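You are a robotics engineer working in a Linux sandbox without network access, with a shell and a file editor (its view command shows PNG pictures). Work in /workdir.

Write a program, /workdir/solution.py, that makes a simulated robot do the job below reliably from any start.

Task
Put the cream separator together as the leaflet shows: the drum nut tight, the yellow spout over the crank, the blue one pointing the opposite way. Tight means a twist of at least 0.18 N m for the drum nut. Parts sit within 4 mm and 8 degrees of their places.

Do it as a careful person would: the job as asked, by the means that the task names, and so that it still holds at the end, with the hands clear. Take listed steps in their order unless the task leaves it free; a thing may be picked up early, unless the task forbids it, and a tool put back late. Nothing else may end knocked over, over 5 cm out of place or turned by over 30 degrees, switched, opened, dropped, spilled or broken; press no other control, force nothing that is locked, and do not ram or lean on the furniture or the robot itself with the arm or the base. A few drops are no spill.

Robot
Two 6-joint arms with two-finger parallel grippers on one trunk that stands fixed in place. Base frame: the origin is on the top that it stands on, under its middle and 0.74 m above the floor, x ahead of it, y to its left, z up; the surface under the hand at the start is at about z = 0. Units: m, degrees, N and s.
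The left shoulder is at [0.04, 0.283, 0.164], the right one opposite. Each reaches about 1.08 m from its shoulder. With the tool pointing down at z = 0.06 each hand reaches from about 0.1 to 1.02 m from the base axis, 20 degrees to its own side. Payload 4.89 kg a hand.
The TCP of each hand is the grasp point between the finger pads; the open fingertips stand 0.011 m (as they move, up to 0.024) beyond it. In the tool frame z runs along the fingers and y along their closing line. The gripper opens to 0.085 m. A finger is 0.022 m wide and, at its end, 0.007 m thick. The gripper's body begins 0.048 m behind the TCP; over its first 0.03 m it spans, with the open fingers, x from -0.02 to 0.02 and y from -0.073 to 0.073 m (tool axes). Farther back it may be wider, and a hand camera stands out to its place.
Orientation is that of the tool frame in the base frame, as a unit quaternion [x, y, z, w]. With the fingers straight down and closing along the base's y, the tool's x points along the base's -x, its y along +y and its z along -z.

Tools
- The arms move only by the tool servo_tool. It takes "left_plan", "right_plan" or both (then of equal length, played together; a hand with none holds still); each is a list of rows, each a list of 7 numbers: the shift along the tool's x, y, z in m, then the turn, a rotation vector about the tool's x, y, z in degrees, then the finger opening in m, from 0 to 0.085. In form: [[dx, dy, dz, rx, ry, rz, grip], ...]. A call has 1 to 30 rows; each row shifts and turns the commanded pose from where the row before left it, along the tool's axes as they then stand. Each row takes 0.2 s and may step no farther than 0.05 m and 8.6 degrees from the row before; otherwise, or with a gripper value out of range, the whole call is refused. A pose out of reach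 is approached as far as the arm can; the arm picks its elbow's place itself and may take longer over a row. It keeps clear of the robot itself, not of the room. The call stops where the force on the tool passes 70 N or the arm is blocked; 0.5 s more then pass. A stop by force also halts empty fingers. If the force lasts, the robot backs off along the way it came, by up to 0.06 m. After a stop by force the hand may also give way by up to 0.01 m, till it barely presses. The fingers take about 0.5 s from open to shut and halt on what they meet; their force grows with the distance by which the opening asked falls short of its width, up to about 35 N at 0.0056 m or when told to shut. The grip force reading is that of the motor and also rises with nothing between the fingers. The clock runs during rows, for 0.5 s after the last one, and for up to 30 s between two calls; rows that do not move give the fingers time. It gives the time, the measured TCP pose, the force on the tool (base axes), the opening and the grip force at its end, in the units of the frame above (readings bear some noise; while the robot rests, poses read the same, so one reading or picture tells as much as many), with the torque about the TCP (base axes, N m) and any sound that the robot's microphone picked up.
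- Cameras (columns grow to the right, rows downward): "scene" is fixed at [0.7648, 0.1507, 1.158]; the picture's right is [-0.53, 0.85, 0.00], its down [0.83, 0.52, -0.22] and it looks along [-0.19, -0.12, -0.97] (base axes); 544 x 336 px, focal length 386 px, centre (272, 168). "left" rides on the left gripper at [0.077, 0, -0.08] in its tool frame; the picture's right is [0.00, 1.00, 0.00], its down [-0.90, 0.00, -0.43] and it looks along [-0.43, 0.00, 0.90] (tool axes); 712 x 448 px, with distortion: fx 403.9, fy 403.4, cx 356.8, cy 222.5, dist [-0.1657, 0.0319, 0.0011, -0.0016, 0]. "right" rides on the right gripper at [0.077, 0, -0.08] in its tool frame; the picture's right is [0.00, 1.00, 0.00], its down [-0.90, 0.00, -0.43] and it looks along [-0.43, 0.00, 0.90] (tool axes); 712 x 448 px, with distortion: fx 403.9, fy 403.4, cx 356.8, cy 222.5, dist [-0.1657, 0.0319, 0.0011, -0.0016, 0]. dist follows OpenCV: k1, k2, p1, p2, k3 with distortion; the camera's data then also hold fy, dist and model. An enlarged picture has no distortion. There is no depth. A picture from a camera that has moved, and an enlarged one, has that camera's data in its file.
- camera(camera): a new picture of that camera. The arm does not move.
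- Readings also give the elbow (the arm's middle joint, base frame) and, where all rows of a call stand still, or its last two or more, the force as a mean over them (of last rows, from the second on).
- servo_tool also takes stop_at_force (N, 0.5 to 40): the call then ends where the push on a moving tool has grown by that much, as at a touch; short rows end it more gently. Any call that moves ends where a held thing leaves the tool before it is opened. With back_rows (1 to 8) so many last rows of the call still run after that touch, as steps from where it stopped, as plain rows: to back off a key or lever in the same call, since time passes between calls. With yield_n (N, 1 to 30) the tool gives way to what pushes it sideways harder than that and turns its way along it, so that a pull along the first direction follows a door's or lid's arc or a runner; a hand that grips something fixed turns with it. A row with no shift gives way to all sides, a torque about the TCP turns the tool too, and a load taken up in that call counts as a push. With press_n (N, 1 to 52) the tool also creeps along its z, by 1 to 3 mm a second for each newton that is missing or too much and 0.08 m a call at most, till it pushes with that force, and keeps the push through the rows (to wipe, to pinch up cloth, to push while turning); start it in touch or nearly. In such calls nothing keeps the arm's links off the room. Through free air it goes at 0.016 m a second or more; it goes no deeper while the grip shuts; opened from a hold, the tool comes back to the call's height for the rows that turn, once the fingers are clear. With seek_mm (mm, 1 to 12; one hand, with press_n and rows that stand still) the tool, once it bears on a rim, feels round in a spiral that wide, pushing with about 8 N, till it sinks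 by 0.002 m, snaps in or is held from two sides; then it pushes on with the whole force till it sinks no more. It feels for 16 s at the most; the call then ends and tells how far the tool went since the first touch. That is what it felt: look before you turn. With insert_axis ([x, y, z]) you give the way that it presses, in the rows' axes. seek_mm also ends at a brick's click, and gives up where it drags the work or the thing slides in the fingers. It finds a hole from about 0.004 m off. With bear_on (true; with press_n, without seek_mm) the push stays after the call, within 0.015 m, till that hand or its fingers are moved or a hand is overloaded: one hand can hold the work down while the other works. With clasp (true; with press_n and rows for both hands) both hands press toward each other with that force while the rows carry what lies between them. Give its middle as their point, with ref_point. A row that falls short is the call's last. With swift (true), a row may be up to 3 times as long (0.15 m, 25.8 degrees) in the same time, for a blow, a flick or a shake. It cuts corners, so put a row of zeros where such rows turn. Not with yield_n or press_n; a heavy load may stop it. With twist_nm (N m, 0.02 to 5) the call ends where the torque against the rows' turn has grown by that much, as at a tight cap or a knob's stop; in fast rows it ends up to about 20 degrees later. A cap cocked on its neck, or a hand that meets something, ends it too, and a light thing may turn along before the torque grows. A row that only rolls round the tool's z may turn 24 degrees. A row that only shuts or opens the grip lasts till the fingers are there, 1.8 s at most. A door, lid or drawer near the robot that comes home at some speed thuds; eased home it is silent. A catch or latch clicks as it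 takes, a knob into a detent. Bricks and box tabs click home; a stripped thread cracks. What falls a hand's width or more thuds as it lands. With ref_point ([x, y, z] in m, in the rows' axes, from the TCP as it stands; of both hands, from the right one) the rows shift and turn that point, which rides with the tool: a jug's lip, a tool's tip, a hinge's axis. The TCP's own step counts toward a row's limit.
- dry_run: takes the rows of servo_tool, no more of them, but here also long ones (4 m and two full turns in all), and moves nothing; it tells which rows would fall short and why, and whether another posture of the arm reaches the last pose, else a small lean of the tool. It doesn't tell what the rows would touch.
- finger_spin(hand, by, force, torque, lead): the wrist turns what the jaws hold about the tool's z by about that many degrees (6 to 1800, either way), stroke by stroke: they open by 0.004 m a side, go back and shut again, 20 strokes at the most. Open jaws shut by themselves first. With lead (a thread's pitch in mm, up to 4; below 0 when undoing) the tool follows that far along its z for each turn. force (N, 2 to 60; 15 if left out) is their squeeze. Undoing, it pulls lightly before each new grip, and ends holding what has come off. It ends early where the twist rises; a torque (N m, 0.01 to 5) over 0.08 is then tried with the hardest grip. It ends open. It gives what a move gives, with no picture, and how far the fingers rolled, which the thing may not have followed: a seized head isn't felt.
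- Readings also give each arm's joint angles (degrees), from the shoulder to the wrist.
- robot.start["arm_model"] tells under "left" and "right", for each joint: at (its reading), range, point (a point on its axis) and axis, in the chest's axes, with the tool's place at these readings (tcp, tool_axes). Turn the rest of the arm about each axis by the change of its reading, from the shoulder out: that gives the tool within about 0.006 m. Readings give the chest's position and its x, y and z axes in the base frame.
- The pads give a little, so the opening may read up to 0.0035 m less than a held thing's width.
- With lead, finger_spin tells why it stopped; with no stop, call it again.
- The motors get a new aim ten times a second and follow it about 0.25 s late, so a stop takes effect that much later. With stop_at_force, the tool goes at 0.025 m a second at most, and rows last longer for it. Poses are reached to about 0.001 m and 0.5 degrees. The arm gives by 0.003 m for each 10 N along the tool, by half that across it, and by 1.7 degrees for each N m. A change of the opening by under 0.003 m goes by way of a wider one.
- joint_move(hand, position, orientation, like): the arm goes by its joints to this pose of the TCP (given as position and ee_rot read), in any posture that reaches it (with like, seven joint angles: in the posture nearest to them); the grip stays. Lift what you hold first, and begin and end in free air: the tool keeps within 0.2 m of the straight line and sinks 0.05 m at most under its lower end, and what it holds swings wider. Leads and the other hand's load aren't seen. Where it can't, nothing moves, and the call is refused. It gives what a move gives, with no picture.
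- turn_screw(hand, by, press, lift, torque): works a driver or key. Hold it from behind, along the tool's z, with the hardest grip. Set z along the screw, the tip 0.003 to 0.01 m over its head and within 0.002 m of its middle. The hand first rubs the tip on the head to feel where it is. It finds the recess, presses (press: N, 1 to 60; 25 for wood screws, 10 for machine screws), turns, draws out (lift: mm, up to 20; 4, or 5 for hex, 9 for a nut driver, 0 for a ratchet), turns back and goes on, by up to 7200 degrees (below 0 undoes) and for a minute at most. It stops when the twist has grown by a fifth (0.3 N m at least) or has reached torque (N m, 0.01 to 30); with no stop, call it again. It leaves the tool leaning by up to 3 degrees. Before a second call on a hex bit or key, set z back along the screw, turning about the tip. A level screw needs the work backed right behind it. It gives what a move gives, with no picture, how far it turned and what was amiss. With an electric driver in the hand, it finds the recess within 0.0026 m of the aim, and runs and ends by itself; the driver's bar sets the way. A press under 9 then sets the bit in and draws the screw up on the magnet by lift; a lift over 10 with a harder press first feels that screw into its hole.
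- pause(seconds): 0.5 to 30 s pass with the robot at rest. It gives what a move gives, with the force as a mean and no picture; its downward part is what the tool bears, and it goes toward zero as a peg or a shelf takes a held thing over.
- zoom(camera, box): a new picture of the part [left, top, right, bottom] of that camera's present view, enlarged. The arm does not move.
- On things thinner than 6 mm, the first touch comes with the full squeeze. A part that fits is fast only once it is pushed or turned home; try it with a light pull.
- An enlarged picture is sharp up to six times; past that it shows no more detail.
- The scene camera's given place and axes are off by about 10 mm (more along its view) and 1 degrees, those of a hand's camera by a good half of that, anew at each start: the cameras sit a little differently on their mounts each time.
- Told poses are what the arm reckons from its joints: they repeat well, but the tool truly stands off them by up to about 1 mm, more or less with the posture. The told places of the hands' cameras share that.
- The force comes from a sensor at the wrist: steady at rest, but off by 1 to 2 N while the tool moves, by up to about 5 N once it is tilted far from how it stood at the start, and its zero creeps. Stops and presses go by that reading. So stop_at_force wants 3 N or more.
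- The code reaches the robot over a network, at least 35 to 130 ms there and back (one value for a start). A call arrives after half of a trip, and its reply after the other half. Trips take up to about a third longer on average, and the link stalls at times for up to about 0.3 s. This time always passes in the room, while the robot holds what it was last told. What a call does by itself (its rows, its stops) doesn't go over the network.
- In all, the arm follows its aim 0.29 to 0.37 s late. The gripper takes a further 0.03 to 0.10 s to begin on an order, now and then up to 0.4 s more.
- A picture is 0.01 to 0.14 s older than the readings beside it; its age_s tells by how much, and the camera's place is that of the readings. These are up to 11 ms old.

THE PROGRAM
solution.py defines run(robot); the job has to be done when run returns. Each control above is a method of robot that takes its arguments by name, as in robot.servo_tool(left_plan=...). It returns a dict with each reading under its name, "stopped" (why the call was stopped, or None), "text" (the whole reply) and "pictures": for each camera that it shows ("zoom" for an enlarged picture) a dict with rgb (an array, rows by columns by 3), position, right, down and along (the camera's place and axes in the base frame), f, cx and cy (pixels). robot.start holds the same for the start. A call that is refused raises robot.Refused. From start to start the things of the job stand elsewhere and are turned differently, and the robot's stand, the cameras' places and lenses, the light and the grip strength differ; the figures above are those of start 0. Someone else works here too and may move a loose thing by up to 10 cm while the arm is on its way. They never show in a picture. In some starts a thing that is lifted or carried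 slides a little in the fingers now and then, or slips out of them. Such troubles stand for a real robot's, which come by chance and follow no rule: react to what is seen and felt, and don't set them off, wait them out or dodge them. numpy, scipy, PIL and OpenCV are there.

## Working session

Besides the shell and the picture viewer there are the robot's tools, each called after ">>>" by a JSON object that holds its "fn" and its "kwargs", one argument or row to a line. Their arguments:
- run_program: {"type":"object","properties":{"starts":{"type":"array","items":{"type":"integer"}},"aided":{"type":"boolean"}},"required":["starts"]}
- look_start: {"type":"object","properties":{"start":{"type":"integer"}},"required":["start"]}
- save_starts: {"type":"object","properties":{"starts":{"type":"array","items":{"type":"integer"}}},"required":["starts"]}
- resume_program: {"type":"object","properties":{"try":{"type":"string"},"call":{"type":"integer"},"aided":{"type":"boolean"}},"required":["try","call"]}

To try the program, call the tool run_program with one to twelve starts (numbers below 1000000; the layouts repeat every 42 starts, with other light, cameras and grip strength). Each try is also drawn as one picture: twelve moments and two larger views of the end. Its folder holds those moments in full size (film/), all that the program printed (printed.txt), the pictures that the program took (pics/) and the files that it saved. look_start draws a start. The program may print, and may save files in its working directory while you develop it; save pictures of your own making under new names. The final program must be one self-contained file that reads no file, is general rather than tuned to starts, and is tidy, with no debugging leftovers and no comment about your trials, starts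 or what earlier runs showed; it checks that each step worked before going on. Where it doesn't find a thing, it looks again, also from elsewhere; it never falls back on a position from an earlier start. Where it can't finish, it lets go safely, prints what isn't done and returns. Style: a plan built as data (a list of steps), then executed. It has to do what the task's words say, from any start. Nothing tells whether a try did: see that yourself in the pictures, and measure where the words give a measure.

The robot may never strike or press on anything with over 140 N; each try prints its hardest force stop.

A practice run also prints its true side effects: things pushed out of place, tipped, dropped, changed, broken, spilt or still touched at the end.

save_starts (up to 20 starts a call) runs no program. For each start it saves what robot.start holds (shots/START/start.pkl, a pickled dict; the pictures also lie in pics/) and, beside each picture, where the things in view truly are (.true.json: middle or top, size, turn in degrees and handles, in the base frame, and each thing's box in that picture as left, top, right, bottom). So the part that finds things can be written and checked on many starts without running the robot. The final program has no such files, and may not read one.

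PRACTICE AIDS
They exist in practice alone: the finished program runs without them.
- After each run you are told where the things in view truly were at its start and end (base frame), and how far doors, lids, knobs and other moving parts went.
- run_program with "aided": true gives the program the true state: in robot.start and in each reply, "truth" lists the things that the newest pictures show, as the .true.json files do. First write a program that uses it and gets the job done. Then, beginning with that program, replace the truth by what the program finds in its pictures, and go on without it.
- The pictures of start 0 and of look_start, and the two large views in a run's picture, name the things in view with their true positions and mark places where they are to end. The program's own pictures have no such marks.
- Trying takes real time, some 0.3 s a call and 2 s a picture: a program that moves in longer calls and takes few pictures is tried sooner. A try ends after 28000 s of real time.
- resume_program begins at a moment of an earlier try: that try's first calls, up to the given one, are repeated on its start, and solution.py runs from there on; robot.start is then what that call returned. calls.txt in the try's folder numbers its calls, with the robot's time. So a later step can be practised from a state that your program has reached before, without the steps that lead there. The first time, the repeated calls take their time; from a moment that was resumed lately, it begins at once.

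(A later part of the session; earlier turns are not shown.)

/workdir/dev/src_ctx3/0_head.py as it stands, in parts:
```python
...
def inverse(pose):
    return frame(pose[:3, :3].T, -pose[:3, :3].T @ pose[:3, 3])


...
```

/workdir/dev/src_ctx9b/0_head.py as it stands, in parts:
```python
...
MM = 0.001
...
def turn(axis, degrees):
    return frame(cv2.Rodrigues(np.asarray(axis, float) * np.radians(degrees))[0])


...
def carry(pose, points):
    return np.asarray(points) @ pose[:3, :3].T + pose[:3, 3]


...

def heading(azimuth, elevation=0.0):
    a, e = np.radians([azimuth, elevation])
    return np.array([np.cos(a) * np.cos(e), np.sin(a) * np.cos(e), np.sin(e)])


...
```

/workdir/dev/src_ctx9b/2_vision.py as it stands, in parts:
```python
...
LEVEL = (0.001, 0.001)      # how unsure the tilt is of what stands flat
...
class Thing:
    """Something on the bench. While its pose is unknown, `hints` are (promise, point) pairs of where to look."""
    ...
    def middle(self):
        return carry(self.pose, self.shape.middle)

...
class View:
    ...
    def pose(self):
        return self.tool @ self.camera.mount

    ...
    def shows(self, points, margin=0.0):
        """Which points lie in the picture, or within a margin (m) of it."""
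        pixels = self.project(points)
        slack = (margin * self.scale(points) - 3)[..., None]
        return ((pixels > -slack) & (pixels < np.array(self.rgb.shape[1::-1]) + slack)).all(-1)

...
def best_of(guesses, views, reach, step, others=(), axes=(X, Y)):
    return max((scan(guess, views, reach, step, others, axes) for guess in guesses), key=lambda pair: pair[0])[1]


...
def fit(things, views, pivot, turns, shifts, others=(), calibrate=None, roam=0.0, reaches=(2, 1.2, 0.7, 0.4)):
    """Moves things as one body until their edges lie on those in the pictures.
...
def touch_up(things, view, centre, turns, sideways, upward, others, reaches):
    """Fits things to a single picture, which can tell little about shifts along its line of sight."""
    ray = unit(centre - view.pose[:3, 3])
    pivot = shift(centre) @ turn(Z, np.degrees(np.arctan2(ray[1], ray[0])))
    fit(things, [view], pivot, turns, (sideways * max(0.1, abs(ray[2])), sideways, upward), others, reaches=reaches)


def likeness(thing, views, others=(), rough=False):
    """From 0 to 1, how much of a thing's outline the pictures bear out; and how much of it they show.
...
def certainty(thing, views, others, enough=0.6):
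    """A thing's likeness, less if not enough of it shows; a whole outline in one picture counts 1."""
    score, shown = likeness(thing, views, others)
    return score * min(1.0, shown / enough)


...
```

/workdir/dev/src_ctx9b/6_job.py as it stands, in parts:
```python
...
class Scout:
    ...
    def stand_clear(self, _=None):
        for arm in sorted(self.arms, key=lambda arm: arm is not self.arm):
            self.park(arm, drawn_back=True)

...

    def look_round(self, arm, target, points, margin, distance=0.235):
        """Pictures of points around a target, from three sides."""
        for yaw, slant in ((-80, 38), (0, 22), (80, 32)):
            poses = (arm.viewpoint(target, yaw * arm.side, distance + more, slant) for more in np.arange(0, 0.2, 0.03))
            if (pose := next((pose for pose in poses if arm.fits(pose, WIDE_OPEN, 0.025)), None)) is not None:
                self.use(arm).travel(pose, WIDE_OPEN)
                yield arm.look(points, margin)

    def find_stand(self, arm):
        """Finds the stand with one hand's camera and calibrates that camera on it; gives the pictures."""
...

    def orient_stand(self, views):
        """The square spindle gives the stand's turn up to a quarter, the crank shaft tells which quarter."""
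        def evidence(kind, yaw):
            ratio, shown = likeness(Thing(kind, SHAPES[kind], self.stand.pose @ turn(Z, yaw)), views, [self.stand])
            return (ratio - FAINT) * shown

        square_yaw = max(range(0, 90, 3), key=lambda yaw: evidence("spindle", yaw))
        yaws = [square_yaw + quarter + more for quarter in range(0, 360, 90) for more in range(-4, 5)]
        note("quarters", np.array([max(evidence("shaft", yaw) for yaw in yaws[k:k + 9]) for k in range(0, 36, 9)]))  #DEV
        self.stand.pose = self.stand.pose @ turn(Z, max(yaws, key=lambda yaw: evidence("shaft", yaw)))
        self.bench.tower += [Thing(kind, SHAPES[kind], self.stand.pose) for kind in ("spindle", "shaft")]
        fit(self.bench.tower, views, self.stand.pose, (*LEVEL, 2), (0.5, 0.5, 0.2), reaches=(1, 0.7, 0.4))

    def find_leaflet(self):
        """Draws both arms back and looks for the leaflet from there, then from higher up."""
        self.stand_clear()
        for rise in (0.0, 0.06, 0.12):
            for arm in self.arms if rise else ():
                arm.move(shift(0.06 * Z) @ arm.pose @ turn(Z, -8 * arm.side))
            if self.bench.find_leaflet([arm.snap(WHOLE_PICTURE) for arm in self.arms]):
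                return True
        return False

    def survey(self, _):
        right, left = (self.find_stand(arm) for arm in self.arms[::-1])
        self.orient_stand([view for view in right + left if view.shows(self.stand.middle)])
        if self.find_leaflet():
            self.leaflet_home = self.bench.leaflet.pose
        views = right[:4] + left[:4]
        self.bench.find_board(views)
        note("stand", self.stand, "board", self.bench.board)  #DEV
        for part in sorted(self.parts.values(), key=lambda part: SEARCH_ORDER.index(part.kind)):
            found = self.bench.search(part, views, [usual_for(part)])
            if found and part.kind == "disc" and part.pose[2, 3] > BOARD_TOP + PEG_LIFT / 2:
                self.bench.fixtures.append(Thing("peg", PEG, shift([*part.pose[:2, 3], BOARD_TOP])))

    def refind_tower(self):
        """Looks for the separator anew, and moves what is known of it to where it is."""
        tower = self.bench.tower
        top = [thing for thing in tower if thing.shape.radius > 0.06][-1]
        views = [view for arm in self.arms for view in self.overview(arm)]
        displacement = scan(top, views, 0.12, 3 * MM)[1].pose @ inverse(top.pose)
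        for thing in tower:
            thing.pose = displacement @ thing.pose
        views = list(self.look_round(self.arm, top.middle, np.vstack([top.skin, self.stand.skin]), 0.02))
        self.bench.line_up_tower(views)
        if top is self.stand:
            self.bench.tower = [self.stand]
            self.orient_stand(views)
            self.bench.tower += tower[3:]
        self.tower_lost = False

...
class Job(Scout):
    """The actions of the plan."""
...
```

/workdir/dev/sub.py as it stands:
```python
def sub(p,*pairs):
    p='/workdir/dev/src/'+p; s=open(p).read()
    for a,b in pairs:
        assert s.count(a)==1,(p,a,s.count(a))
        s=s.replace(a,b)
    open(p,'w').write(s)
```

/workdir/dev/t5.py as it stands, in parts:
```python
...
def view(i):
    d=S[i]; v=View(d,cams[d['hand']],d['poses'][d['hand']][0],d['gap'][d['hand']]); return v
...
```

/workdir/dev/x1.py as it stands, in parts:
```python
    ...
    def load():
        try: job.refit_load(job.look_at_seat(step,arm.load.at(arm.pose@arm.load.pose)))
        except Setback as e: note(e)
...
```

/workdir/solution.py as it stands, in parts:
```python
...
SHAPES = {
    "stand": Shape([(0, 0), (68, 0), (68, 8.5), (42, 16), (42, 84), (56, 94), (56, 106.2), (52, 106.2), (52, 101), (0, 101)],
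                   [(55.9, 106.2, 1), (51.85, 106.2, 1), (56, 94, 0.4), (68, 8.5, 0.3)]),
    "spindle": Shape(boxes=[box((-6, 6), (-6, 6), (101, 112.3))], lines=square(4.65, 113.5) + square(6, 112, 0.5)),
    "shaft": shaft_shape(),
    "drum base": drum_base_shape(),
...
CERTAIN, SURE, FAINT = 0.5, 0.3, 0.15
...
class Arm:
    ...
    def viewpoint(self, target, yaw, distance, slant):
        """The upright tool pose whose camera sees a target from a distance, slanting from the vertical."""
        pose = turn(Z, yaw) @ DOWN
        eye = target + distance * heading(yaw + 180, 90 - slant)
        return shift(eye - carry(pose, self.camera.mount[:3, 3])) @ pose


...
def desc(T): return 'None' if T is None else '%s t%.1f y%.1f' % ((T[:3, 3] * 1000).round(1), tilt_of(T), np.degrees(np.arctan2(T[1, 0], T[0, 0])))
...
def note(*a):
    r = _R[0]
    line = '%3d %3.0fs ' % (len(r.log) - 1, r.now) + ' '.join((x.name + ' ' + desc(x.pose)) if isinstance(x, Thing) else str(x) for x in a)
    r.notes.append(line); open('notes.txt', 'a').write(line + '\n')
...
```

>>> {"fn": "run_program", "kwargs": {
  "starts": [47,49,68,72],
  "aided": true
}}

```text
start 47: the program ran to its end; ended at 1193 s after 479 calls; force stops 0; side effects: none; picture: runs/031_start47/film.png
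truly, at the start (base frame, m): separator stand middle [0.476, 0.08, 0.071], turned -9.0 degrees; drum base middle [0.564, 0.503, 0.041], turned 92.0 degrees; cone disc middle [0.595, 0.185, 0.028], turned 90.0 degrees; cone disc middle [0.595, 0.265, 0.028], turned 90.0 degrees; cone disc middle [0.595, 0.345, 0.028], turned 90.0 degrees; cone disc middle [0.595, 0.425, 0.028], turned 90.0 degrees; drum hood middle [0.661, 0.229, 0.036], turned 2.0 degrees; skim milk spout middle [0.42, -0.155, 0.033], turned -90.0 degrees; cream spout middle [0.52, -0.25, 0.033], turned 90.0 degrees; float chamber middle [0.584, -0.085, 0.042], turned -84.0 degrees; milk float middle [0.7, -0.335, 0.021], turned 132.0 degrees; separator milk bowl middle [0.36, 0.39, 0.046], turned -168.0 degrees; separator crank middle [0.626, 0.049, 0.023], turned 90.0 degrees; drum nut middle [0.683, -0.237, 0.021], turned 174.0 degrees; separator board middle [0.52, 0.05, 0.019], turned 90.0 degrees
truly, at the end (base frame, m): separator stand middle [0.477, 0.08, 0.071], turned -9.0 degrees; drum base middle [0.475, 0.08, 0.154], turned 79.0 degrees; cone disc middle [0.475, 0.08, 0.16], turned 74.0 degrees; cone disc middle [0.475, 0.08, 0.156], turned 29.0 degrees; cone disc middle [0.475, 0.08, 0.147], turned 51.0 degrees; cone disc middle [0.475, 0.08, 0.151], turned 6.0 degrees; drum hood middle [0.476, 0.08, 0.16], turned -17.0 degrees; skim milk spout middle [0.442, 0.086, 0.133], turned 170.0 degrees; cream spout middle [0.51, 0.074, 0.165], turned -9.0 degrees; float chamber middle [0.476, 0.08, 0.206], turned -64.0 degrees; milk float middle [0.476, 0.08, 0.217], turned -176.0 degrees; separator milk bowl middle [0.476, 0.081, 0.26], turned 130.0 degrees; separator crank middle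 [0.559, 0.066, 0.09], turned -10.0 degrees; drum nut middle [0.475, 0.08, 0.189], turned -122.0 degrees; cream separator leaflet middle [0.197, 0.04, 0.133], turned 97.0 degrees
Setback: the drum base left the fingers.
Setback: the disc 2 left the fingers.
Setback: the nut is not where it was.
Setback: the yellow spout left the fingers.
Setback: the chamber left the fingers.
The cream separator is put together.
REAL 1856 s, in calls 1615 s

start 49: the program ran to its end; ended at 1262 s after 254 calls; force stops 0; side effects: none; picture: runs/031_start49/film.png
truly, at the start (base frame, m): separator stand middle [0.491, -0.023, 0.071], turned 90.0 degrees; drum base middle [0.682, 0.247, 0.055], turned -160.0 degrees; cone disc middle [0.607, 0.11, 0.028], turned 90.0 degrees; cone disc middle [0.608, 0.19, 0.028], turned 90.0 degrees; cone disc middle [0.608, 0.27, 0.028], turned 90.0 degrees; cone disc middle [0.609, 0.35, 0.028], turned 90.0 degrees; drum hood middle [0.69, 0.109, 0.036], turned -178.0 degrees; skim milk spout middle [0.43, -0.229, 0.033], turned -90.0 degrees; cream spout middle [0.53, -0.325, 0.033], turned 90.0 degrees; float chamber middle [0.616, -0.185, 0.042], turned 90.0 degrees; milk float middle [0.574, -0.494, 0.014], turned -56.0 degrees; separator milk bowl middle [0.351, 0.291, 0.043], turned -72.0 degrees; separator crank middle [0.637, -0.026, 0.023], turned 90.0 degrees; drum nut middle [0.71, -0.103, 0.007], turned -170.0 degrees; separator board middle [0.531, -0.025, 0.019], turned 90.0 degrees; cream separator leaflet middle [0.212, -0.141, 0.133], turned 89.0 degrees
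truly, at the end (base frame, m): separator stand middle [0.491, -0.023, 0.071], turned 90.0 degrees; drum base middle [0.659, 0.089, 0.034], turned 22.0 degrees; cone disc middle [0.607, 0.111, 0.028], turned 110.0 degrees; cone disc middle [0.608, 0.19, 0.028], turned 90.0 degrees; cone disc middle [0.608, 0.27, 0.028], turned 90.0 degrees; cone disc middle [0.609, 0.35, 0.028], turned 90.0 degrees; drum hood middle [0.691, 0.109, 0.036], turned -178.0 degrees; skim milk spout middle [0.43, -0.229, 0.033], turned -90.0 degrees; cream spout middle [0.53, -0.325, 0.033], turned 90.0 degrees; float chamber middle [0.616, -0.185, 0.042], turned 90.0 degrees; milk float middle [0.574, -0.494, 0.014], turned -56.0 degrees; separator milk bowl middle [0.351, 0.291, 0.043], turned -72.0 degrees; separator crank middle [0.637, -0.026, 0.023], turned 90.0 degrees; drum nut middle [0.71, -0.103, 0.007], turned -170.0 degrees; cream separator leaflet middle [0.21, -0.139, 0.133], turned 89.0 degrees
Setback: the drum base left the fingers.
Setback: no hand can get hold of the drum base.
Setback: no hand can get hold of the drum base.
Setback: no hand can get hold of the drum base.
Setback: no hand can get hold of the drum base.
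Setback: no hand can get hold of the drum base.
Setback: no hand can get hold of the drum base.
Setback: no hand can get hold of the drum base.
Setback: no hand can get hold of the drum base.
Setback: no hand can get hold of the drum base.
Setback: no hand can get hold of the drum base.
Setback: no hand can get hold of the drum base.
Setback: no hand can get hold of the drum base.
Setback: no hand can get hold of the drum base.
Setback: no hand can get hold of the drum base.
Setback: no hand can get hold of the drum base.
Setback: no hand can get hold of the drum base.
Setback: no hand can get hold of the drum base.
Setback: no hand can get hold of the drum base.
Setback: no hand can get hold of the drum base.
Setback: no hand can get hold of the drum base.
Setback: no hand can get hold of the drum base.
Setback: no hand can get hold of the drum base.
Setback: no hand can get hold of the drum base.
Not done: fit drum base, fit disc 1, fit disc 2, fit disc 3, fit disc 4, fit hood, fit nut, fit blue spout, lay ready crank, fit yellow spout, fit chamber, fit float, fit bowl, fit crank, inspect (the drum base could not be brought to its place).
REAL 3588 s, in calls 1046 s

start 68: the program ran to its end; ended at 3398 s after 1004 calls; force stops 0; side effects: none; picture: runs/031_start68/film.png
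truly, at the start (base frame, m): separator stand middle [0.488, -0.051, 0.071], turned 89.0 degrees; drum base middle [0.529, 0.09, 0.055], turned 146.0 degrees; cone disc middle [0.605, 0.08, 0.028], turned 89.0 degrees; cone disc middle [0.607, 0.16, 0.028], turned 89.0 degrees; cone disc middle [0.609, 0.24, 0.028], turned 89.0 degrees; cone disc middle [0.61, 0.32, 0.028], turned 89.0 degrees; drum hood middle [0.43, 0.091, 0.036], turned 40.0 degrees; skim milk spout middle [0.423, -0.256, 0.033], turned -91.0 degrees; cream spout middle [0.579, -0.532, 0.022], turned -107.0 degrees; float chamber middle [0.627, -0.173, 0.042], turned 177.0 degrees; milk float middle [0.63, -0.295, 0.028], turned -102.0 degrees; separator milk bowl middle [0.363, 0.329, 0.042], turned 128.0 degrees; separator crank middle [0.633, -0.057, 0.023], turned 89.0 degrees; drum nut middle [0.698, -0.312, 0.014], turned -92.0 degrees; separator board middle [0.527, -0.054, 0.019], turned 89.0 degrees; cream separator leaflet middle [0.2, -0.135, 0.133], turned 101.0 degrees
truly, at the end (base frame, m): separator stand middle [0.488, -0.051, 0.071], turned 89.0 degrees; drum base middle [0.487, -0.053, 0.154], turned 87.0 degrees; cone disc middle [0.488, -0.053, 0.147], turned 71.0 degrees; cone disc middle [0.488, -0.053, 0.151], turned 62.0 degrees; cone disc middle [0.488, -0.053, 0.16], turned 84.0 degrees; cone disc middle [0.488, -0.053, 0.156], turned 39.0 degrees; drum hood middle [0.488, -0.053, 0.16], turned 32.0 degrees; skim milk spout middle [0.453, -0.049, 0.133], turned 175.0 degrees; cream spout middle [0.522, -0.055, 0.165], turned -6.0 degrees; float chamber middle [0.488, -0.052, 0.206], turned 175.0 degrees; separator milk bowl middle [0.488, -0.052, 0.26], turned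 86.0 degrees; separator crank middle [0.591, -0.105, 0.023], turned -165.0 degrees; cream separator leaflet middle [0.198, -0.135, 0.133], turned 101.0 degrees
Setback: the disc 3 left the fingers.
Setback: the nut is not where it was.
Setback: the nut is not where it was.
Setback: the nut is not where it was.
Setback: the blue spout left the fingers.
Setback: the chamber left the fingers.
Setback: the float left the fingers.
Setback: the crank doesn't show in its seat.
Setback: no hand can get hold of the crank.
Setback: no hand can get hold of the crank.
Setback: the crank doesn't show in its seat.
Setback: no hand can get hold of the crank.
Setback: no hand can get hold of the crank.
Setback: the crank doesn't show in its seat.
Setback: the crank is not where it was.
Setback: the crank doesn't show in its seat.
Setback: the crank doesn't show in its seat.
Setback: the crank doesn't show in its seat.
Setback: no hand can get hold of the crank.
Setback: no hand can get hold of the crank.
Setback: no hand can get hold of the crank.
Setback: no hand can get hold of the crank.
Setback: the crank doesn't show in its seat.
Setback: the crank doesn't show in its seat.
Not done: fit crank, inspect (the crank could not be brought to its place).
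REAL 7815 s, in calls 4217 s

start 72: the program ran to its end; ended at 1192 s after 440 calls; force stops 0; side effects: sep drum was dropped, not set down; sep skim was dropped, not set down; sep nut was dropped, not set down; picture: runs/031_start72/film.png
truly, at the start (base frame, m): separator stand middle [0.486, 0.002, 0.071], turned 0.0 degrees; drum base middle [0.363, 0.21, 0.041], turned -108.0 degrees; cone disc middle [0.645, 0.085, 0.028], turned 90.0 degrees; cone disc middle [0.645, 0.165, 0.028], turned 90.0 degrees; cone disc middle [0.645, 0.245, 0.028], turned 90.0 degrees; cone disc middle [0.645, 0.325, 0.028], turned 90.0 degrees; drum hood middle [0.55, 0.143, 0.036], turned -19.0 degrees; skim milk spout middle [0.47, -0.255, 0.033], turned -90.0 degrees; cream spout middle [0.528, -0.466, 0.033], turned -119.0 degrees; float chamber middle [0.609, -0.163, 0.042], turned -4.0 degrees; milk float middle [0.732, -0.347, 0.028], turned -133.0 degrees; separator milk bowl middle [0.511, 0.276, 0.046], turned -85.0 degrees; separator crank middle [0.676, -0.051, 0.023], turned 90.0 degrees; drum nut middle [0.724, -0.471, 0.014], turned -47.0 degrees; separator board middle [0.57, -0.05, 0.019], turned 90.0 degrees; cream separator leaflet middle [0.26, -0.108, 0.133], turned 86.0 degrees
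truly, at the end (base frame, m): separator stand middle [0.487, 0.002, 0.071], turned 0.0 degrees; drum base middle [0.485, 0.002, 0.154], turned -92.0 degrees; cone disc middle [0.485, 0.002, 0.16], turned 41.0 degrees; cone disc middle [0.485, 0.002, 0.156], turned 176.0 degrees; cone disc middle [0.485, 0.001, 0.151], turned 61.0 degrees; cone disc middle [0.485, 0.001, 0.147], turned 61.0 degrees; drum hood middle [0.485, 0.002, 0.16], turned -18.0 degrees; skim milk spout middle [0.45, 0.001, 0.133], turned -179.0 degrees; cream spout middle [0.519, 0.003, 0.165], turned 1.0 degrees; float chamber middle [0.485, 0.002, 0.206], turned 16.0 degrees; milk float middle [0.485, 0.001, 0.217], turned -92.0 degrees; separator milk bowl middle [0.484, 0.001, 0.26], turned -116.0 degrees; separator crank middle [0.57, 0.002, 0.09], turned 0.0 degrees; cream separator leaflet middle [0.257, -0.107, 0.133], turned 87.0 degrees
Setback: the drum base left the fingers.
Setback: the disc 3 left the fingers.
Setback: no hand can get hold of the disc 3.
Setback: no hand can get hold of the disc 3.
Setback: the nut left the fingers.
Setback: the blue spout left the fingers.
The cream separator is put together.
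REAL 1865 s, in calls 1541 s
```

```bash
cd /workdir; grep -h -n "quarters\|calibrated\| stand " runs/031_start68/notes.txt | head -8 | cut -c1-170; echo; for f in runs/02[1-9]*/notes.txt runs/03*/notes.txt; do echo $(echo $f | cut -c6-16) $(grep -h "quarters" $f | head -1 | sed 's/.*quarters//'); done; grep " shaft \[" runs/031_start68/notes.txt | grep -v tower | head -5
```

```text
2: 13  21s calibrated right 0.78 stand [487.6 -52.7  14. ] t0.0 y0.0
3: 26  47s calibrated left 0.8 stand [487.3 -52.9  14. ] t0.0 y-0.0
4: 26  47s quarters [ 0.02 -0.02 -0.94 -0.72]
6: 29  55s stand stand [487.4 -52.8  13.9] t0.0 y-3.2 board board [527.8 -54.8  -0.3] t0.0 y-1.1
28: 49 128s tower stand [0.69 0.73] all 0.69 of 0.73 d[-0.  -0.1  0. ] r[-0. -0. -0.]
30: 55 139s tower stand [0.78 0.93] all 0.78 of 0.93 d[0.  0.1 0.1] r[-0. -0.  0.]
142:303 1088s tower stand [0.7  0.72] all 0.67 of 2.43 d[ 0.1 -0.2  0. ] r[-0. -0.  0.]
144:308 1099s tower stand [0. 0.] all 0.52 of 1.64 d[-0.1  0.3  0.2] r[-0.  0. -0.]

021_start1/
022_start10 [-0.72 -0.95 -0.84 0.37]
022_start11 [-0.15 0.31 -1.07 -0.77]
022_start12 [-0.6 0.31 -1.28 -0.71]
022_start5/ [-0.24 -0.98 -0.71 0.24]
023_start15 [ 0.39 -1.1 -0.81 -0.43]
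023_start17 [-0.43 0.62 -1.16 -0.73]
023_start18 [-0.57 0.59 -1.35 -0.68]
023_start19 [-0.47 0.39 -0.76 -0.55]
024_start44 [-0.28 0.25 -1.03 -0.77]
024_start46 [-0.49 -0.39 -0.78 0.74]
024_start50 [-0.6 -1.05 -0.67 0.32]
024_start52 [-0.76 -0.98 -0.69 0.09]
025_start44 [-0.3 0.25 -1.01 -0.77]
025_start46 [-0.48 -0.37 -0.78 0.85]
025_start50 [-0.61 -1.04 -0.68 0.27]
025_start52 [-0.73 -0.9 -0.69 0.11]
026_start46 [-0.47 -0.41 -0.81 0.66]
026_start47 [-0.39 -0.91 -0.69 1.08]
026_start49 [-0.19 0.33 -0.96 -0.75]
026_start50 [-0.62 -1.07 -0.63 0.28]
027_start20 [-0.38 0.56 -1.15 -0.72]
027_start21 [ 0.33 -0.63 -1.03 -0.42]
027_start22 [-0.4 -0.68 -0.72 0.08]
027_start23 [-0.18 0.74 -1.05 -0.61]
029_start24 [ 0.43 -0.74 -0.71 -0.73]
029_start25 [-0.13 0.48 -0.73 -0.54]
029_start26 [-0.49 0.89 -0.82 -0.71]
029_start27 [-0.76 -0.89 -0.83 0.36]
030_start28 [ 0.3 -1.06 -0.74 -0.66]
030_start29 [-0.28 0.49 -1.04 -0.76]
030_start30 [ 0.92 -0.73 -0.75 -0.69]
030_start31 [-0.46 0.18 -1.03 -0.58]
031_start47 [-0.39 -0.89 -0.69 1.05]
031_start49 [-0.18 0.33 -0.96 -0.74]
031_start68 [ 0.02 -0.02 -0.94 -0.72]
031_start72 [ 0.13 -0.66 -0.85 -0.77]
434 1392s shaft [0.04 1.  ] d[ 0.1  4.  -3.3] r[0. 0. 0.]
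544 1786s shaft [0.03 1.  ] d[ 0.4 -4.6 -4.4] r[0. 0. 0.]
626 2095s shaft [0. 0.] d[ 0. -4. -4.] r[ 0. -0.  0.]
691 2322s shaft [0. 0.] d[ 0. -4. -4.] r[-0.  0.  0.]
737 2461s shaft [0. 0.] d[ 0. -4. -4.] r[ 0. -0.  0.]
```

```bash
cd /workdir; cat > /tmp/q.py <<'P'
import pickle,cv2,numpy as np
L=pickle.load(open('runs/031_start68/log.pkl','rb'))
z=[i for i,(n,kw,r) in enumerate(L[:27]) if n=='zoom']
print(z)
im=[cv2.imdecode(L[i][2]['pictures']['zoom']['png'],1)[...,::-1] for i in z[:14]]
im=[cv2.resize(a,(460,290)) for a in im]
k=[1,3,4,5,6,7,9,11,12,13]; im=[im[i] for i in k]+[im[0]*0]*2
cv2.imwrite('/tmp/a.png',np.vstack([np.hstack(im[i:i+4]) for i in (0,4,8)]))
P
python3 /tmp/q.py
```

```text
[3, 4, 6, 7, 9, 11, 13, 16, 17, 19, 20, 22, 24, 26]
```

View /tmp/a.png

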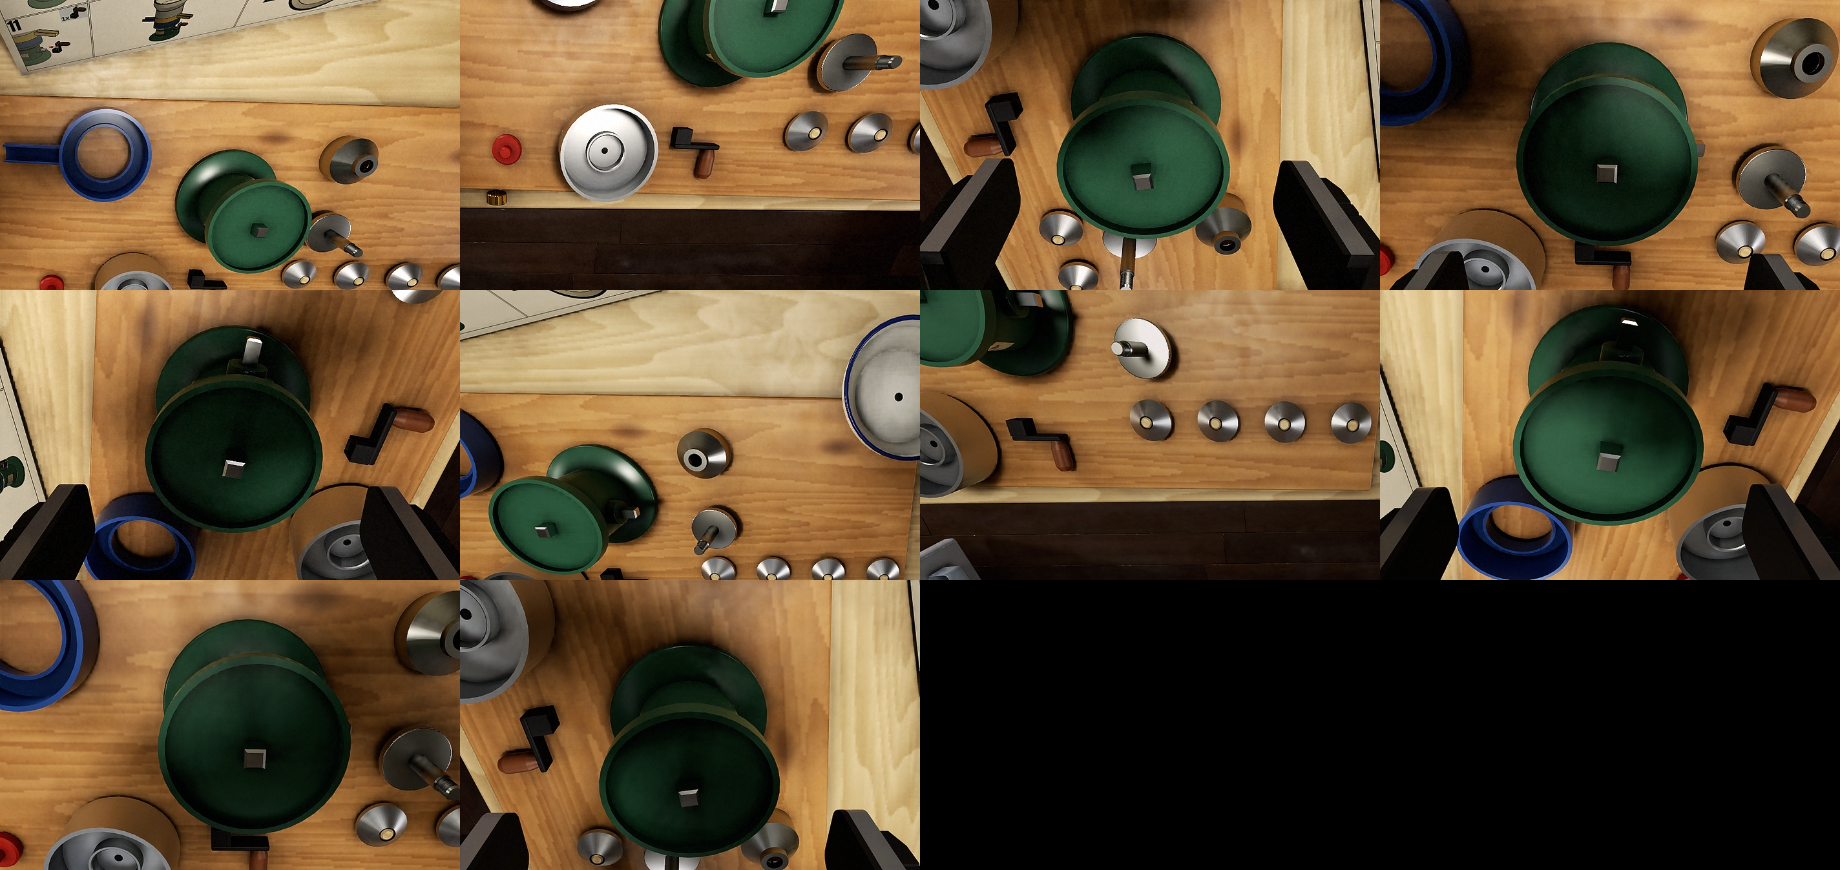

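```bash
cd /workdir; cat > /tmp/e.py <<'P'
exec(open('dev/sub.py').read())
s=open('dev/src/6_job.py').read()
a=s.index('    def orient_stand(self, views):'); b=s.index('    def find_leaflet(self):')
new='''    def on_stand(self, kind, yaw=0.0):
        return Thing(kind, SHAPES[kind], self.stand.pose @ turn(Z, yaw))

    def look_for_shaft(self, yaw):
        """Looks closely for the crank shaft near a bearing on the stand; gives its certainty, bearing and pictures."""
        shaft = self.on_stand("shaft", yaw)
        sides = [(azimuth_of(shaft.pose[:3, 0]) + 180 + aside, 35) for aside in (-50, 0, 50)]
        views = list(self.look_round(self.arms[int(shaft.middle[1] < 0)], shaft.middle, shaft.skin, 0.015, sides=sides))
        shaft = best_of([self.on_stand("shaft", yaw + more) for more in range(-6, 7)], views, 1 * MM, 0.5 * MM, [self.stand])
        fit([shaft], views, shaft.pose, (*LEVEL, 1), (1, 1, 1), [self.stand], reaches=(1, 0.7, 0.4))
        note("sighting", yaw, len(views), np.array(likeness(shaft, views, [self.stand])))  #DEV
        return certainty(shaft, views, [self.stand]), azimuth_of(carry(inverse(self.stand.pose), shaft.middle)), views

    def orient_stand(self, views):
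        """The square spindle gives the stand's turn up to a quarter, the crank shaft tells which quarter."""
        def evidence(kind, yaws):
            seen = [likeness(self.on_stand(kind, yaw), views, [self.stand]) for yaw in yaws]
            return max((ratio - FAINT) * shown for ratio, shown in seen)

        square_yaw, sightings = max(range(0, 90, 3), key=lambda yaw: evidence("spindle", [yaw])), []
        for yaw in sorted(range(square_yaw, 360, 90), key=lambda yaw: -evidence("shaft", range(yaw - 4, yaw + 5))):
            sightings.append(self.look_for_shaft(yaw))
            if sightings[-1][0] > SURE:
                break
        _, yaw, close_views = max(sightings, key=lambda sighting: sighting[0])
        self.stand.pose = self.stand.pose @ turn(Z, yaw)
        self.bench.tower[1:] = [self.on_stand("spindle"), self.on_stand("shaft")]
        fit(self.bench.tower, views + close_views, self.stand.pose, (*LEVEL, 2), (0.5, 0.5, 0.2), reaches=(1, 0.7, 0.4))

'''
open('dev/src/6_job.py','w').write(s[:a]+new+s[b:])
sub('6_job.py',
('''    def look_round(self, arm, target, points, margin, distance=0.235):
        """Pictures of points around a target, from three sides."""
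        for yaw, slant in ((-80, 38), (0, 22), (80, 32)):
            poses = (arm.viewpoint(target, yaw * arm.side, distance + more, slant) for more in np.arange(0, 0.2, 0.03))
''','''    def look_round(self, arm, target, points, margin, distance=0.235, sides=None):
        """Pictures of points around a target from several sides, each given by the camera's yaw and slant."""
        for yaw, slant in sides or ((-80 * arm.side, 38), (0, 22), (80 * arm.side, 32)):
            poses = (arm.viewpoint(target, yaw, distance + more, slant) for more in np.arange(0, 0.2, 0.03))
'''),
('''        self.orient_stand([view for view in right + left if view.shows(self.stand.middle)])
        if self.find_leaflet():
            self.leaflet_home = self.bench.leaflet.pose
''','''        if self.find_leaflet():
            self.leaflet_home = self.bench.leaflet.pose
        self.orient_stand([view for view in right + left if view.shows(self.stand.middle)])
'''),
('''        if top is self.stand:
            self.bench.tower = [self.stand]
            self.orient_stand(views)
            self.bench.tower += tower[3:]
''','''        if not any(part in tower for part in self.parts.values()):
            self.orient_stand(views)
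'''))
sub('0_head.py',('''def heading(azimuth''','''def azimuth_of(v):
    return float(np.degrees(np.arctan2(v[1], v[0])))


def heading(azimuth'''))
sub('2_vision.py',("turn(Z, np.degrees(np.arctan2(ray[1], ray[0])))","turn(Z, azimuth_of(ray))"))
P
python3 /tmp/e.py; dev/build.sh dev; cat >> solution.py <<'P'
def _run(robot):
    job = Job(robot); robot.job = job
    right, left = (job.find_stand(arm) for arm in job.arms[::-1])
    job.find_leaflet()
    job.orient_stand([view for view in right + left if view.shows(job.stand.middle)])
    print('RESULT', desc(job.stand.pose), [n[8:] for n in robot.notes if 'sighting' in n or 'TEXT' in n])
    if int(abs(job.stand.pose[0, 3]) * 1e4) % 2: 
        for yaw in (90, 180, 270): job.look_for_shaft(yaw)
        print('WRONG', [n[8:] for n in robot.notes if 'sighting' in n or 'TEXT' in n][-3:])
    job.stand_clear()
P
```

```text
(no output)
```

>>> {"fn": "run_program", "kwargs": {
  "starts": [68,52,72,56,64,73],
  "aided": true
}}

```text
start 68: the program ran to its end; ended at 69 s after 36 calls; force stops 0; side effects: none; picture: runs/032_start68/film.png
truly, at the start (base frame, m): separator stand middle [0.488, -0.051, 0.071], turned 89.0 degrees; drum base middle [0.529, 0.09, 0.055], turned 146.0 degrees; cone disc middle [0.605, 0.08, 0.028], turned 89.0 degrees; cone disc middle [0.607, 0.16, 0.028], turned 89.0 degrees; cone disc middle [0.609, 0.24, 0.028], turned 89.0 degrees; cone disc middle [0.61, 0.32, 0.028], turned 89.0 degrees; drum hood middle [0.43, 0.091, 0.036], turned 40.0 degrees; skim milk spout middle [0.423, -0.256, 0.033], turned -91.0 degrees; cream spout middle [0.579, -0.532, 0.022], turned -107.0 degrees; float chamber middle [0.627, -0.173, 0.042], turned 177.0 degrees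; milk float middle [0.63, -0.295, 0.028], turned -102.0 degrees; separator milk bowl middle [0.363, 0.329, 0.042], turned 128.0 degrees; separator crank middle [0.633, -0.057, 0.023], turned 89.0 degrees; drum nut middle [0.698, -0.312, 0.014], turned -92.0 degrees; separator board middle [0.527, -0.054, 0.019], turned 89.0 degrees; cream separator leaflet middle [0.2, -0.135, 0.133], turned 101.0 degrees
truly, at the end (base frame, m): separator stand middle [0.488, -0.051, 0.071], turned 89.0 degrees; drum base middle [0.529, 0.09, 0.055], turned 146.0 degrees; cone disc middle [0.605, 0.08, 0.028], turned 89.0 degrees; cone disc middle [0.607, 0.16, 0.028], turned 89.0 degrees; cone disc middle [0.609, 0.24, 0.028], turned 89.0 degrees; cone disc middle [0.61, 0.32, 0.028], turned 89.0 degrees; drum hood middle [0.43, 0.091, 0.036], turned 40.0 degrees; skim milk spout middle [0.423, -0.256, 0.033], turned -91.0 degrees; cream spout middle [0.579, -0.532, 0.022], turned -107.0 degrees; float chamber middle [0.627, -0.173, 0.042], turned 177.0 degrees; milk float middle [0.63, -0.295, 0.028], turned -102.0 degrees; separator milk bowl middle [0.363, 0.329, 0.042], turned 128.0 degrees; separator crank middle [0.633, -0.057, 0.023], turned 89.0 degrees; drum nut middle [0.698, -0.312, 0.014], turned -92.0 degrees; cream separator leaflet middle [0.2, -0.135, 0.133], turned 101.0 degrees
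RESULT [487.4 -52.8  13.9] t0.0 y88.8 [' sighting 90 3 [0.67 3.  ]']
REAL 103 s, in calls 97 s

start 52: the program ran to its end; ended at 89 s after 40 calls; force stops 0; side effects: none; picture: runs/032_start52/film.png
truly, at the start (base frame, m): separator stand middle [0.485, -0.055, 0.071], turned -5.0 degrees; drum base middle [0.72, 0.186, 0.055], turned 31.0 degrees; cone disc middle [0.638, 0.042, 0.028], turned 89.0 degrees; cone disc middle [0.639, 0.122, 0.028], turned 89.0 degrees; cone disc middle [0.641, 0.202, 0.028], turned 89.0 degrees; cone disc middle [0.642, 0.282, 0.028], turned 89.0 degrees; drum hood middle [0.525, 0.209, 0.036], turned 109.0 degrees; skim milk spout middle [0.458, -0.295, 0.033], turned -91.0 degrees; cream spout middle [0.557, -0.392, 0.033], turned 89.0 degrees; float chamber middle [0.644, -0.253, 0.042], turned 89.0 degrees; milk float middle [0.697, -0.378, 0.028], turned 168.0 degrees; separator milk bowl middle [0.478, 0.339, 0.042], turned 92.0 degrees; separator crank middle [0.667, -0.094, 0.023], turned 89.0 degrees; drum nut middle [0.703, -0.454, 0.021], turned -46.0 degrees; separator board middle [0.561, -0.091, 0.019], turned 89.0 degrees; cream separator leaflet middle [0.246, -0.049, 0.133], turned 93.0 degrees
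truly, at the end (base frame, m): separator stand middle [0.485, -0.055, 0.071], turned -5.0 degrees; drum base middle [0.72, 0.186, 0.055], turned 31.0 degrees; cone disc middle [0.638, 0.042, 0.028], turned 89.0 degrees; cone disc middle [0.639, 0.122, 0.028], turned 89.0 degrees; cone disc middle [0.641, 0.202, 0.028], turned 89.0 degrees; cone disc middle [0.642, 0.282, 0.028], turned 89.0 degrees; drum hood middle [0.525, 0.209, 0.036], turned 109.0 degrees; skim milk spout middle [0.458, -0.295, 0.033], turned -91.0 degrees; cream spout middle [0.557, -0.392, 0.033], turned 89.0 degrees; float chamber middle [0.644, -0.253, 0.042], turned 89.0 degrees; milk float middle [0.697, -0.378, 0.028], turned 168.0 degrees; separator milk bowl middle [0.478, 0.339, 0.042], turned 92.0 degrees; separator crank middle [0.667, -0.094, 0.023], turned 89.0 degrees; drum nut middle [0.703, -0.454, 0.021], turned -46.0 degrees; cream separator leaflet middle [0.246, -0.049, 0.133], turned 93.0 degrees
RESULT [483.5 -54.7  14. ] t0.0 y-4.8 [' sighting 354 3 [0.54 3.  ]']
REAL 133 s, in calls 125 s

start 72: the program ran to its end; ended at 86 s after 40 calls; force stops 0; side effects: none; picture: runs/032_start72/film.png
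truly, at the start (base frame, m): separator stand middle [0.486, 0.002, 0.071], turned 0.0 degrees; drum base middle [0.363, 0.21, 0.041], turned -108.0 degrees; cone disc middle [0.645, 0.085, 0.028], turned 90.0 degrees; cone disc middle [0.645, 0.165, 0.028], turned 90.0 degrees; cone disc middle [0.645, 0.245, 0.028], turned 90.0 degrees; cone disc middle [0.645, 0.325, 0.028], turned 90.0 degrees; drum hood middle [0.55, 0.143, 0.036], turned -19.0 degrees; skim milk spout middle [0.47, -0.255, 0.033], turned -90.0 degrees; cream spout middle [0.528, -0.466, 0.033], turned -119.0 degrees; float chamber middle [0.609, -0.163, 0.042], turned -4.0 degrees; milk float middle [0.732, -0.347, 0.028], turned -133.0 degrees; separator milk bowl middle [0.511, 0.276, 0.046], turned -85.0 degrees; separator crank middle [0.676, -0.051, 0.023], turned 90.0 degrees; drum nut middle [0.724, -0.471, 0.014], turned -47.0 degrees; separator board middle [0.57, -0.05, 0.019], turned 90.0 degrees; cream separator leaflet middle [0.26, -0.108, 0.133], turned 86.0 degrees
truly, at the end (base frame, m): separator stand middle [0.486, 0.002, 0.071], turned 0.0 degrees; drum base middle [0.363, 0.21, 0.041], turned -108.0 degrees; cone disc middle [0.645, 0.085, 0.028], turned 90.0 degrees; cone disc middle [0.645, 0.165, 0.028], turned 90.0 degrees; cone disc middle [0.645, 0.245, 0.028], turned 90.0 degrees; cone disc middle [0.645, 0.325, 0.028], turned 90.0 degrees; drum hood middle [0.55, 0.143, 0.036], turned -19.0 degrees; skim milk spout middle [0.47, -0.255, 0.033], turned -90.0 degrees; cream spout middle [0.528, -0.466, 0.033], turned -119.0 degrees; float chamber middle [0.609, -0.163, 0.042], turned -4.0 degrees; milk float middle [0.732, -0.347, 0.028], turned -133.0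 degrees; separator milk bowl middle [0.511, 0.276, 0.046], turned -85.0 degrees; separator crank middle [0.676, -0.051, 0.023], turned 90.0 degrees; drum nut middle [0.724, -0.471, 0.014], turned -47.0 degrees; cream separator leaflet middle [0.26, -0.108, 0.133], turned 86.0 degrees
RESULT [484.8   1.7  13.9] t0.0 y0.6 [' sighting 0 3 [0.49 3.  ]']
REAL 125 s, in calls 119 s

start 56: the program ran to its end; ended at 75 s after 38 calls; force stops 0; side effects: none; picture: runs/032_start56/film.png
truly, at the start (base frame, m): separator stand middle [0.504, -0.038, 0.071], turned -106.0 degrees; drum base middle [0.554, 0.338, 0.055], turned -73.0 degrees; cone disc middle [0.646, 0.109, 0.028], turned 89.0 degrees; cone disc middle [0.648, 0.189, 0.028], turned 89.0 degrees; cone disc middle [0.65, 0.269, 0.028], turned 89.0 degrees; cone disc middle [0.651, 0.349, 0.028], turned 89.0 degrees; drum hood middle [0.428, 0.146, 0.036], turned -178.0 degrees; skim milk spout middle [0.465, -0.228, 0.033], turned -91.0 degrees; cream spout middle [0.563, -0.325, 0.033], turned 89.0 degrees; float chamber middle [0.707, -0.149, 0.042], turned 166.0 degrees; milk float middle [0.693, -0.359, 0.028], turned 134.0 degrees; separator milk bowl middle [0.397, 0.335, 0.043], turned -168.0 degrees; separator crank middle [0.675, -0.028, 0.023], turned 89.0 degrees; drum nut middle [0.633, -0.453, 0.007], turned 146.0 degrees; separator board middle [0.569, -0.025, 0.019], turned 89.0 degrees; cream separator leaflet middle [0.233, -0.044, 0.133], turned 81.0 degrees
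truly, at the end (base frame, m): separator stand middle [0.504, -0.038, 0.071], turned -106.0 degrees; drum base middle [0.554, 0.338, 0.055], turned -73.0 degrees; cone disc middle [0.646, 0.109, 0.028], turned 89.0 degrees; cone disc middle [0.648, 0.189, 0.028], turned 89.0 degrees; cone disc middle [0.65, 0.269, 0.028], turned 89.0 degrees; cone disc middle [0.651, 0.349, 0.028], turned 89.0 degrees; drum hood middle [0.428, 0.146, 0.036], turned -178.0 degrees; skim milk spout middle [0.465, -0.228, 0.033], turned -91.0 degrees; cream spout middle [0.563, -0.325, 0.033], turned 89.0 degrees; float chamber middle [0.707, -0.149, 0.042], turned 166.0 degrees; milk float middle [0.693, -0.359, 0.028], turned 134.0 degrees; separator milk bowl middle [0.397, 0.335, 0.043], turned -168.0 degrees; separator crank middle [0.675, -0.028, 0.023], turned 89.0 degrees; drum nut middle [0.633, -0.453, 0.007], turned 146.0 degrees; cream separator leaflet middle [0.233, -0.044, 0.133], turned 81.0 degrees
RESULT [504.2 -36.6  14. ] t0.0 y-105.3 [' sighting 255 3 [0.67 3.  ]']
REAL 108 s, in calls 102 s

start 64: the program ran to its end; ended at 73 s after 38 calls; force stops 0; side effects: none; picture: runs/032_start64/film.png
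truly, at the start (base frame, m): separator stand middle [0.423, -0.039, 0.071], turned -74.0 degrees; drum base middle [0.487, 0.149, 0.055], turned 64.0 degrees; cone disc middle [0.595, 0.085, 0.028], turned 90.0 degrees; cone disc middle [0.595, 0.165, 0.028], turned 90.0 degrees; cone disc middle [0.595, 0.245, 0.028], turned 90.0 degrees; cone disc middle [0.595, 0.325, 0.028], turned 90.0 degrees; drum hood middle [0.395, 0.115, 0.036], turned 90.0 degrees; skim milk spout middle [0.42, -0.255, 0.033], turned -90.0 degrees; cream spout middle [0.52, -0.35, 0.033], turned 90.0 degrees; float chamber middle [0.622, -0.16, 0.042], turned -166.0 degrees; milk float middle [0.699, -0.387, 0.021], turned 15.0 degrees; separator milk bowl middle [0.449, 0.291, 0.046], turned 180.0 degrees; separator crank middle [0.626, -0.051, 0.023], turned 90.0 degrees; drum nut middle [0.593, -0.493, 0.007], turned -8.0 degrees; separator board middle [0.52, -0.05, 0.019], turned 90.0 degrees
truly, at the end (base frame, m): separator stand middle [0.423, -0.039, 0.071], turned -74.0 degrees; drum base middle [0.487, 0.149, 0.055], turned 64.0 degrees; cone disc middle [0.595, 0.085, 0.028], turned 90.0 degrees; cone disc middle [0.595, 0.165, 0.028], turned 90.0 degrees; cone disc middle [0.595, 0.245, 0.028], turned 90.0 degrees; cone disc middle [0.595, 0.325, 0.028], turned 90.0 degrees; drum hood middle [0.395, 0.115, 0.036], turned 90.0 degrees; skim milk spout middle [0.42, -0.255, 0.033], turned -90.0 degrees; cream spout middle [0.52, -0.35, 0.033], turned 90.0 degrees; float chamber middle [0.622, -0.16, 0.042], turned -166.0 degrees; milk float middle [0.699, -0.387, 0.021], turned 15.0 degrees; separator milk bowl middle [0.449, 0.291, 0.046], turned 180.0 degrees; separator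 crank middle [0.626, -0.051, 0.023], turned 90.0 degrees; drum nut middle [0.593, -0.493, 0.007], turned -8.0 degrees; cream separator leaflet middle [0.193, 0.009, 0.133], turned 93.0 degrees
RESULT [423.1 -36.8  14.1] t0.0 y-73.0 [' sighting 285 3 [0.61 3.  ]']
REAL 108 s, in calls 102 s

start 73: the program ran to its end; ended at 78 s after 38 calls; force stops 0; side effects: none; picture: runs/032_start73/film.png
truly, at the start (base frame, m): separator stand middle [0.524, 0.001, 0.071], turned 92.0 degrees; drum base middle [0.555, 0.177, 0.055], turned -11.0 degrees; cone disc middle [0.635, 0.138, 0.028], turned 92.0 degrees; cone disc middle [0.633, 0.218, 0.028], turned 92.0 degrees; cone disc middle [0.63, 0.298, 0.028], turned 92.0 degrees; cone disc middle [0.628, 0.378, 0.028], turned 92.0 degrees; drum hood middle [0.465, 0.152, 0.036], turned -103.0 degrees; skim milk spout middle [0.471, -0.207, 0.033], turned -88.0 degrees; cream spout middle [0.574, -0.299, 0.033], turned 92.0 degrees; float chamber middle [0.654, -0.156, 0.042], turned 92.0 degrees; milk float middle [0.752, -0.284, 0.021], turned -97.0 degrees; separator milk bowl middle [0.492, 0.425, 0.043], turned -179.0 degrees; separator crank middle [0.67, 0.003, 0.023], turned 92.0 degrees; drum nut middle [0.648, -0.068, 0.021], turned -120.0 degrees; separator board middle [0.564, 0.001, 0.019], turned 92.0 degrees
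truly, at the end (base frame, m): separator stand middle [0.524, 0.001, 0.071], turned 92.0 degrees; drum base middle [0.555, 0.177, 0.055], turned -11.0 degrees; cone disc middle [0.635, 0.138, 0.028], turned 92.0 degrees; cone disc middle [0.633, 0.218, 0.028], turned 92.0 degrees; cone disc middle [0.63, 0.298, 0.028], turned 92.0 degrees; cone disc middle [0.628, 0.378, 0.028], turned 92.0 degrees; drum hood middle [0.465, 0.152, 0.036], turned -103.0 degrees; skim milk spout middle [0.471, -0.207, 0.033], turned -88.0 degrees; cream spout middle [0.574, -0.299, 0.033], turned 92.0 degrees; float chamber middle [0.654, -0.156, 0.042], turned 92.0 degrees; milk float middle [0.752, -0.284, 0.021], turned -97.0 degrees; separator milk bowl middle [0.492, 0.425, 0.043], turned -179.0 degrees; separator crank middle [0.67, 0.003, 0.023], turned 92.0 degrees; drum nut middle [0.648, -0.068, 0.021], turned -120.0 degrees; cream separator leaflet middle [0.234, 0.024, 0.133], turned 101.0 degrees
RESULT [524.2  -0.1  13.7] t0.0 y91.7 [' sighting 93 3 [0.62 3.  ]']
REAL 116 s, in calls 108 s
```

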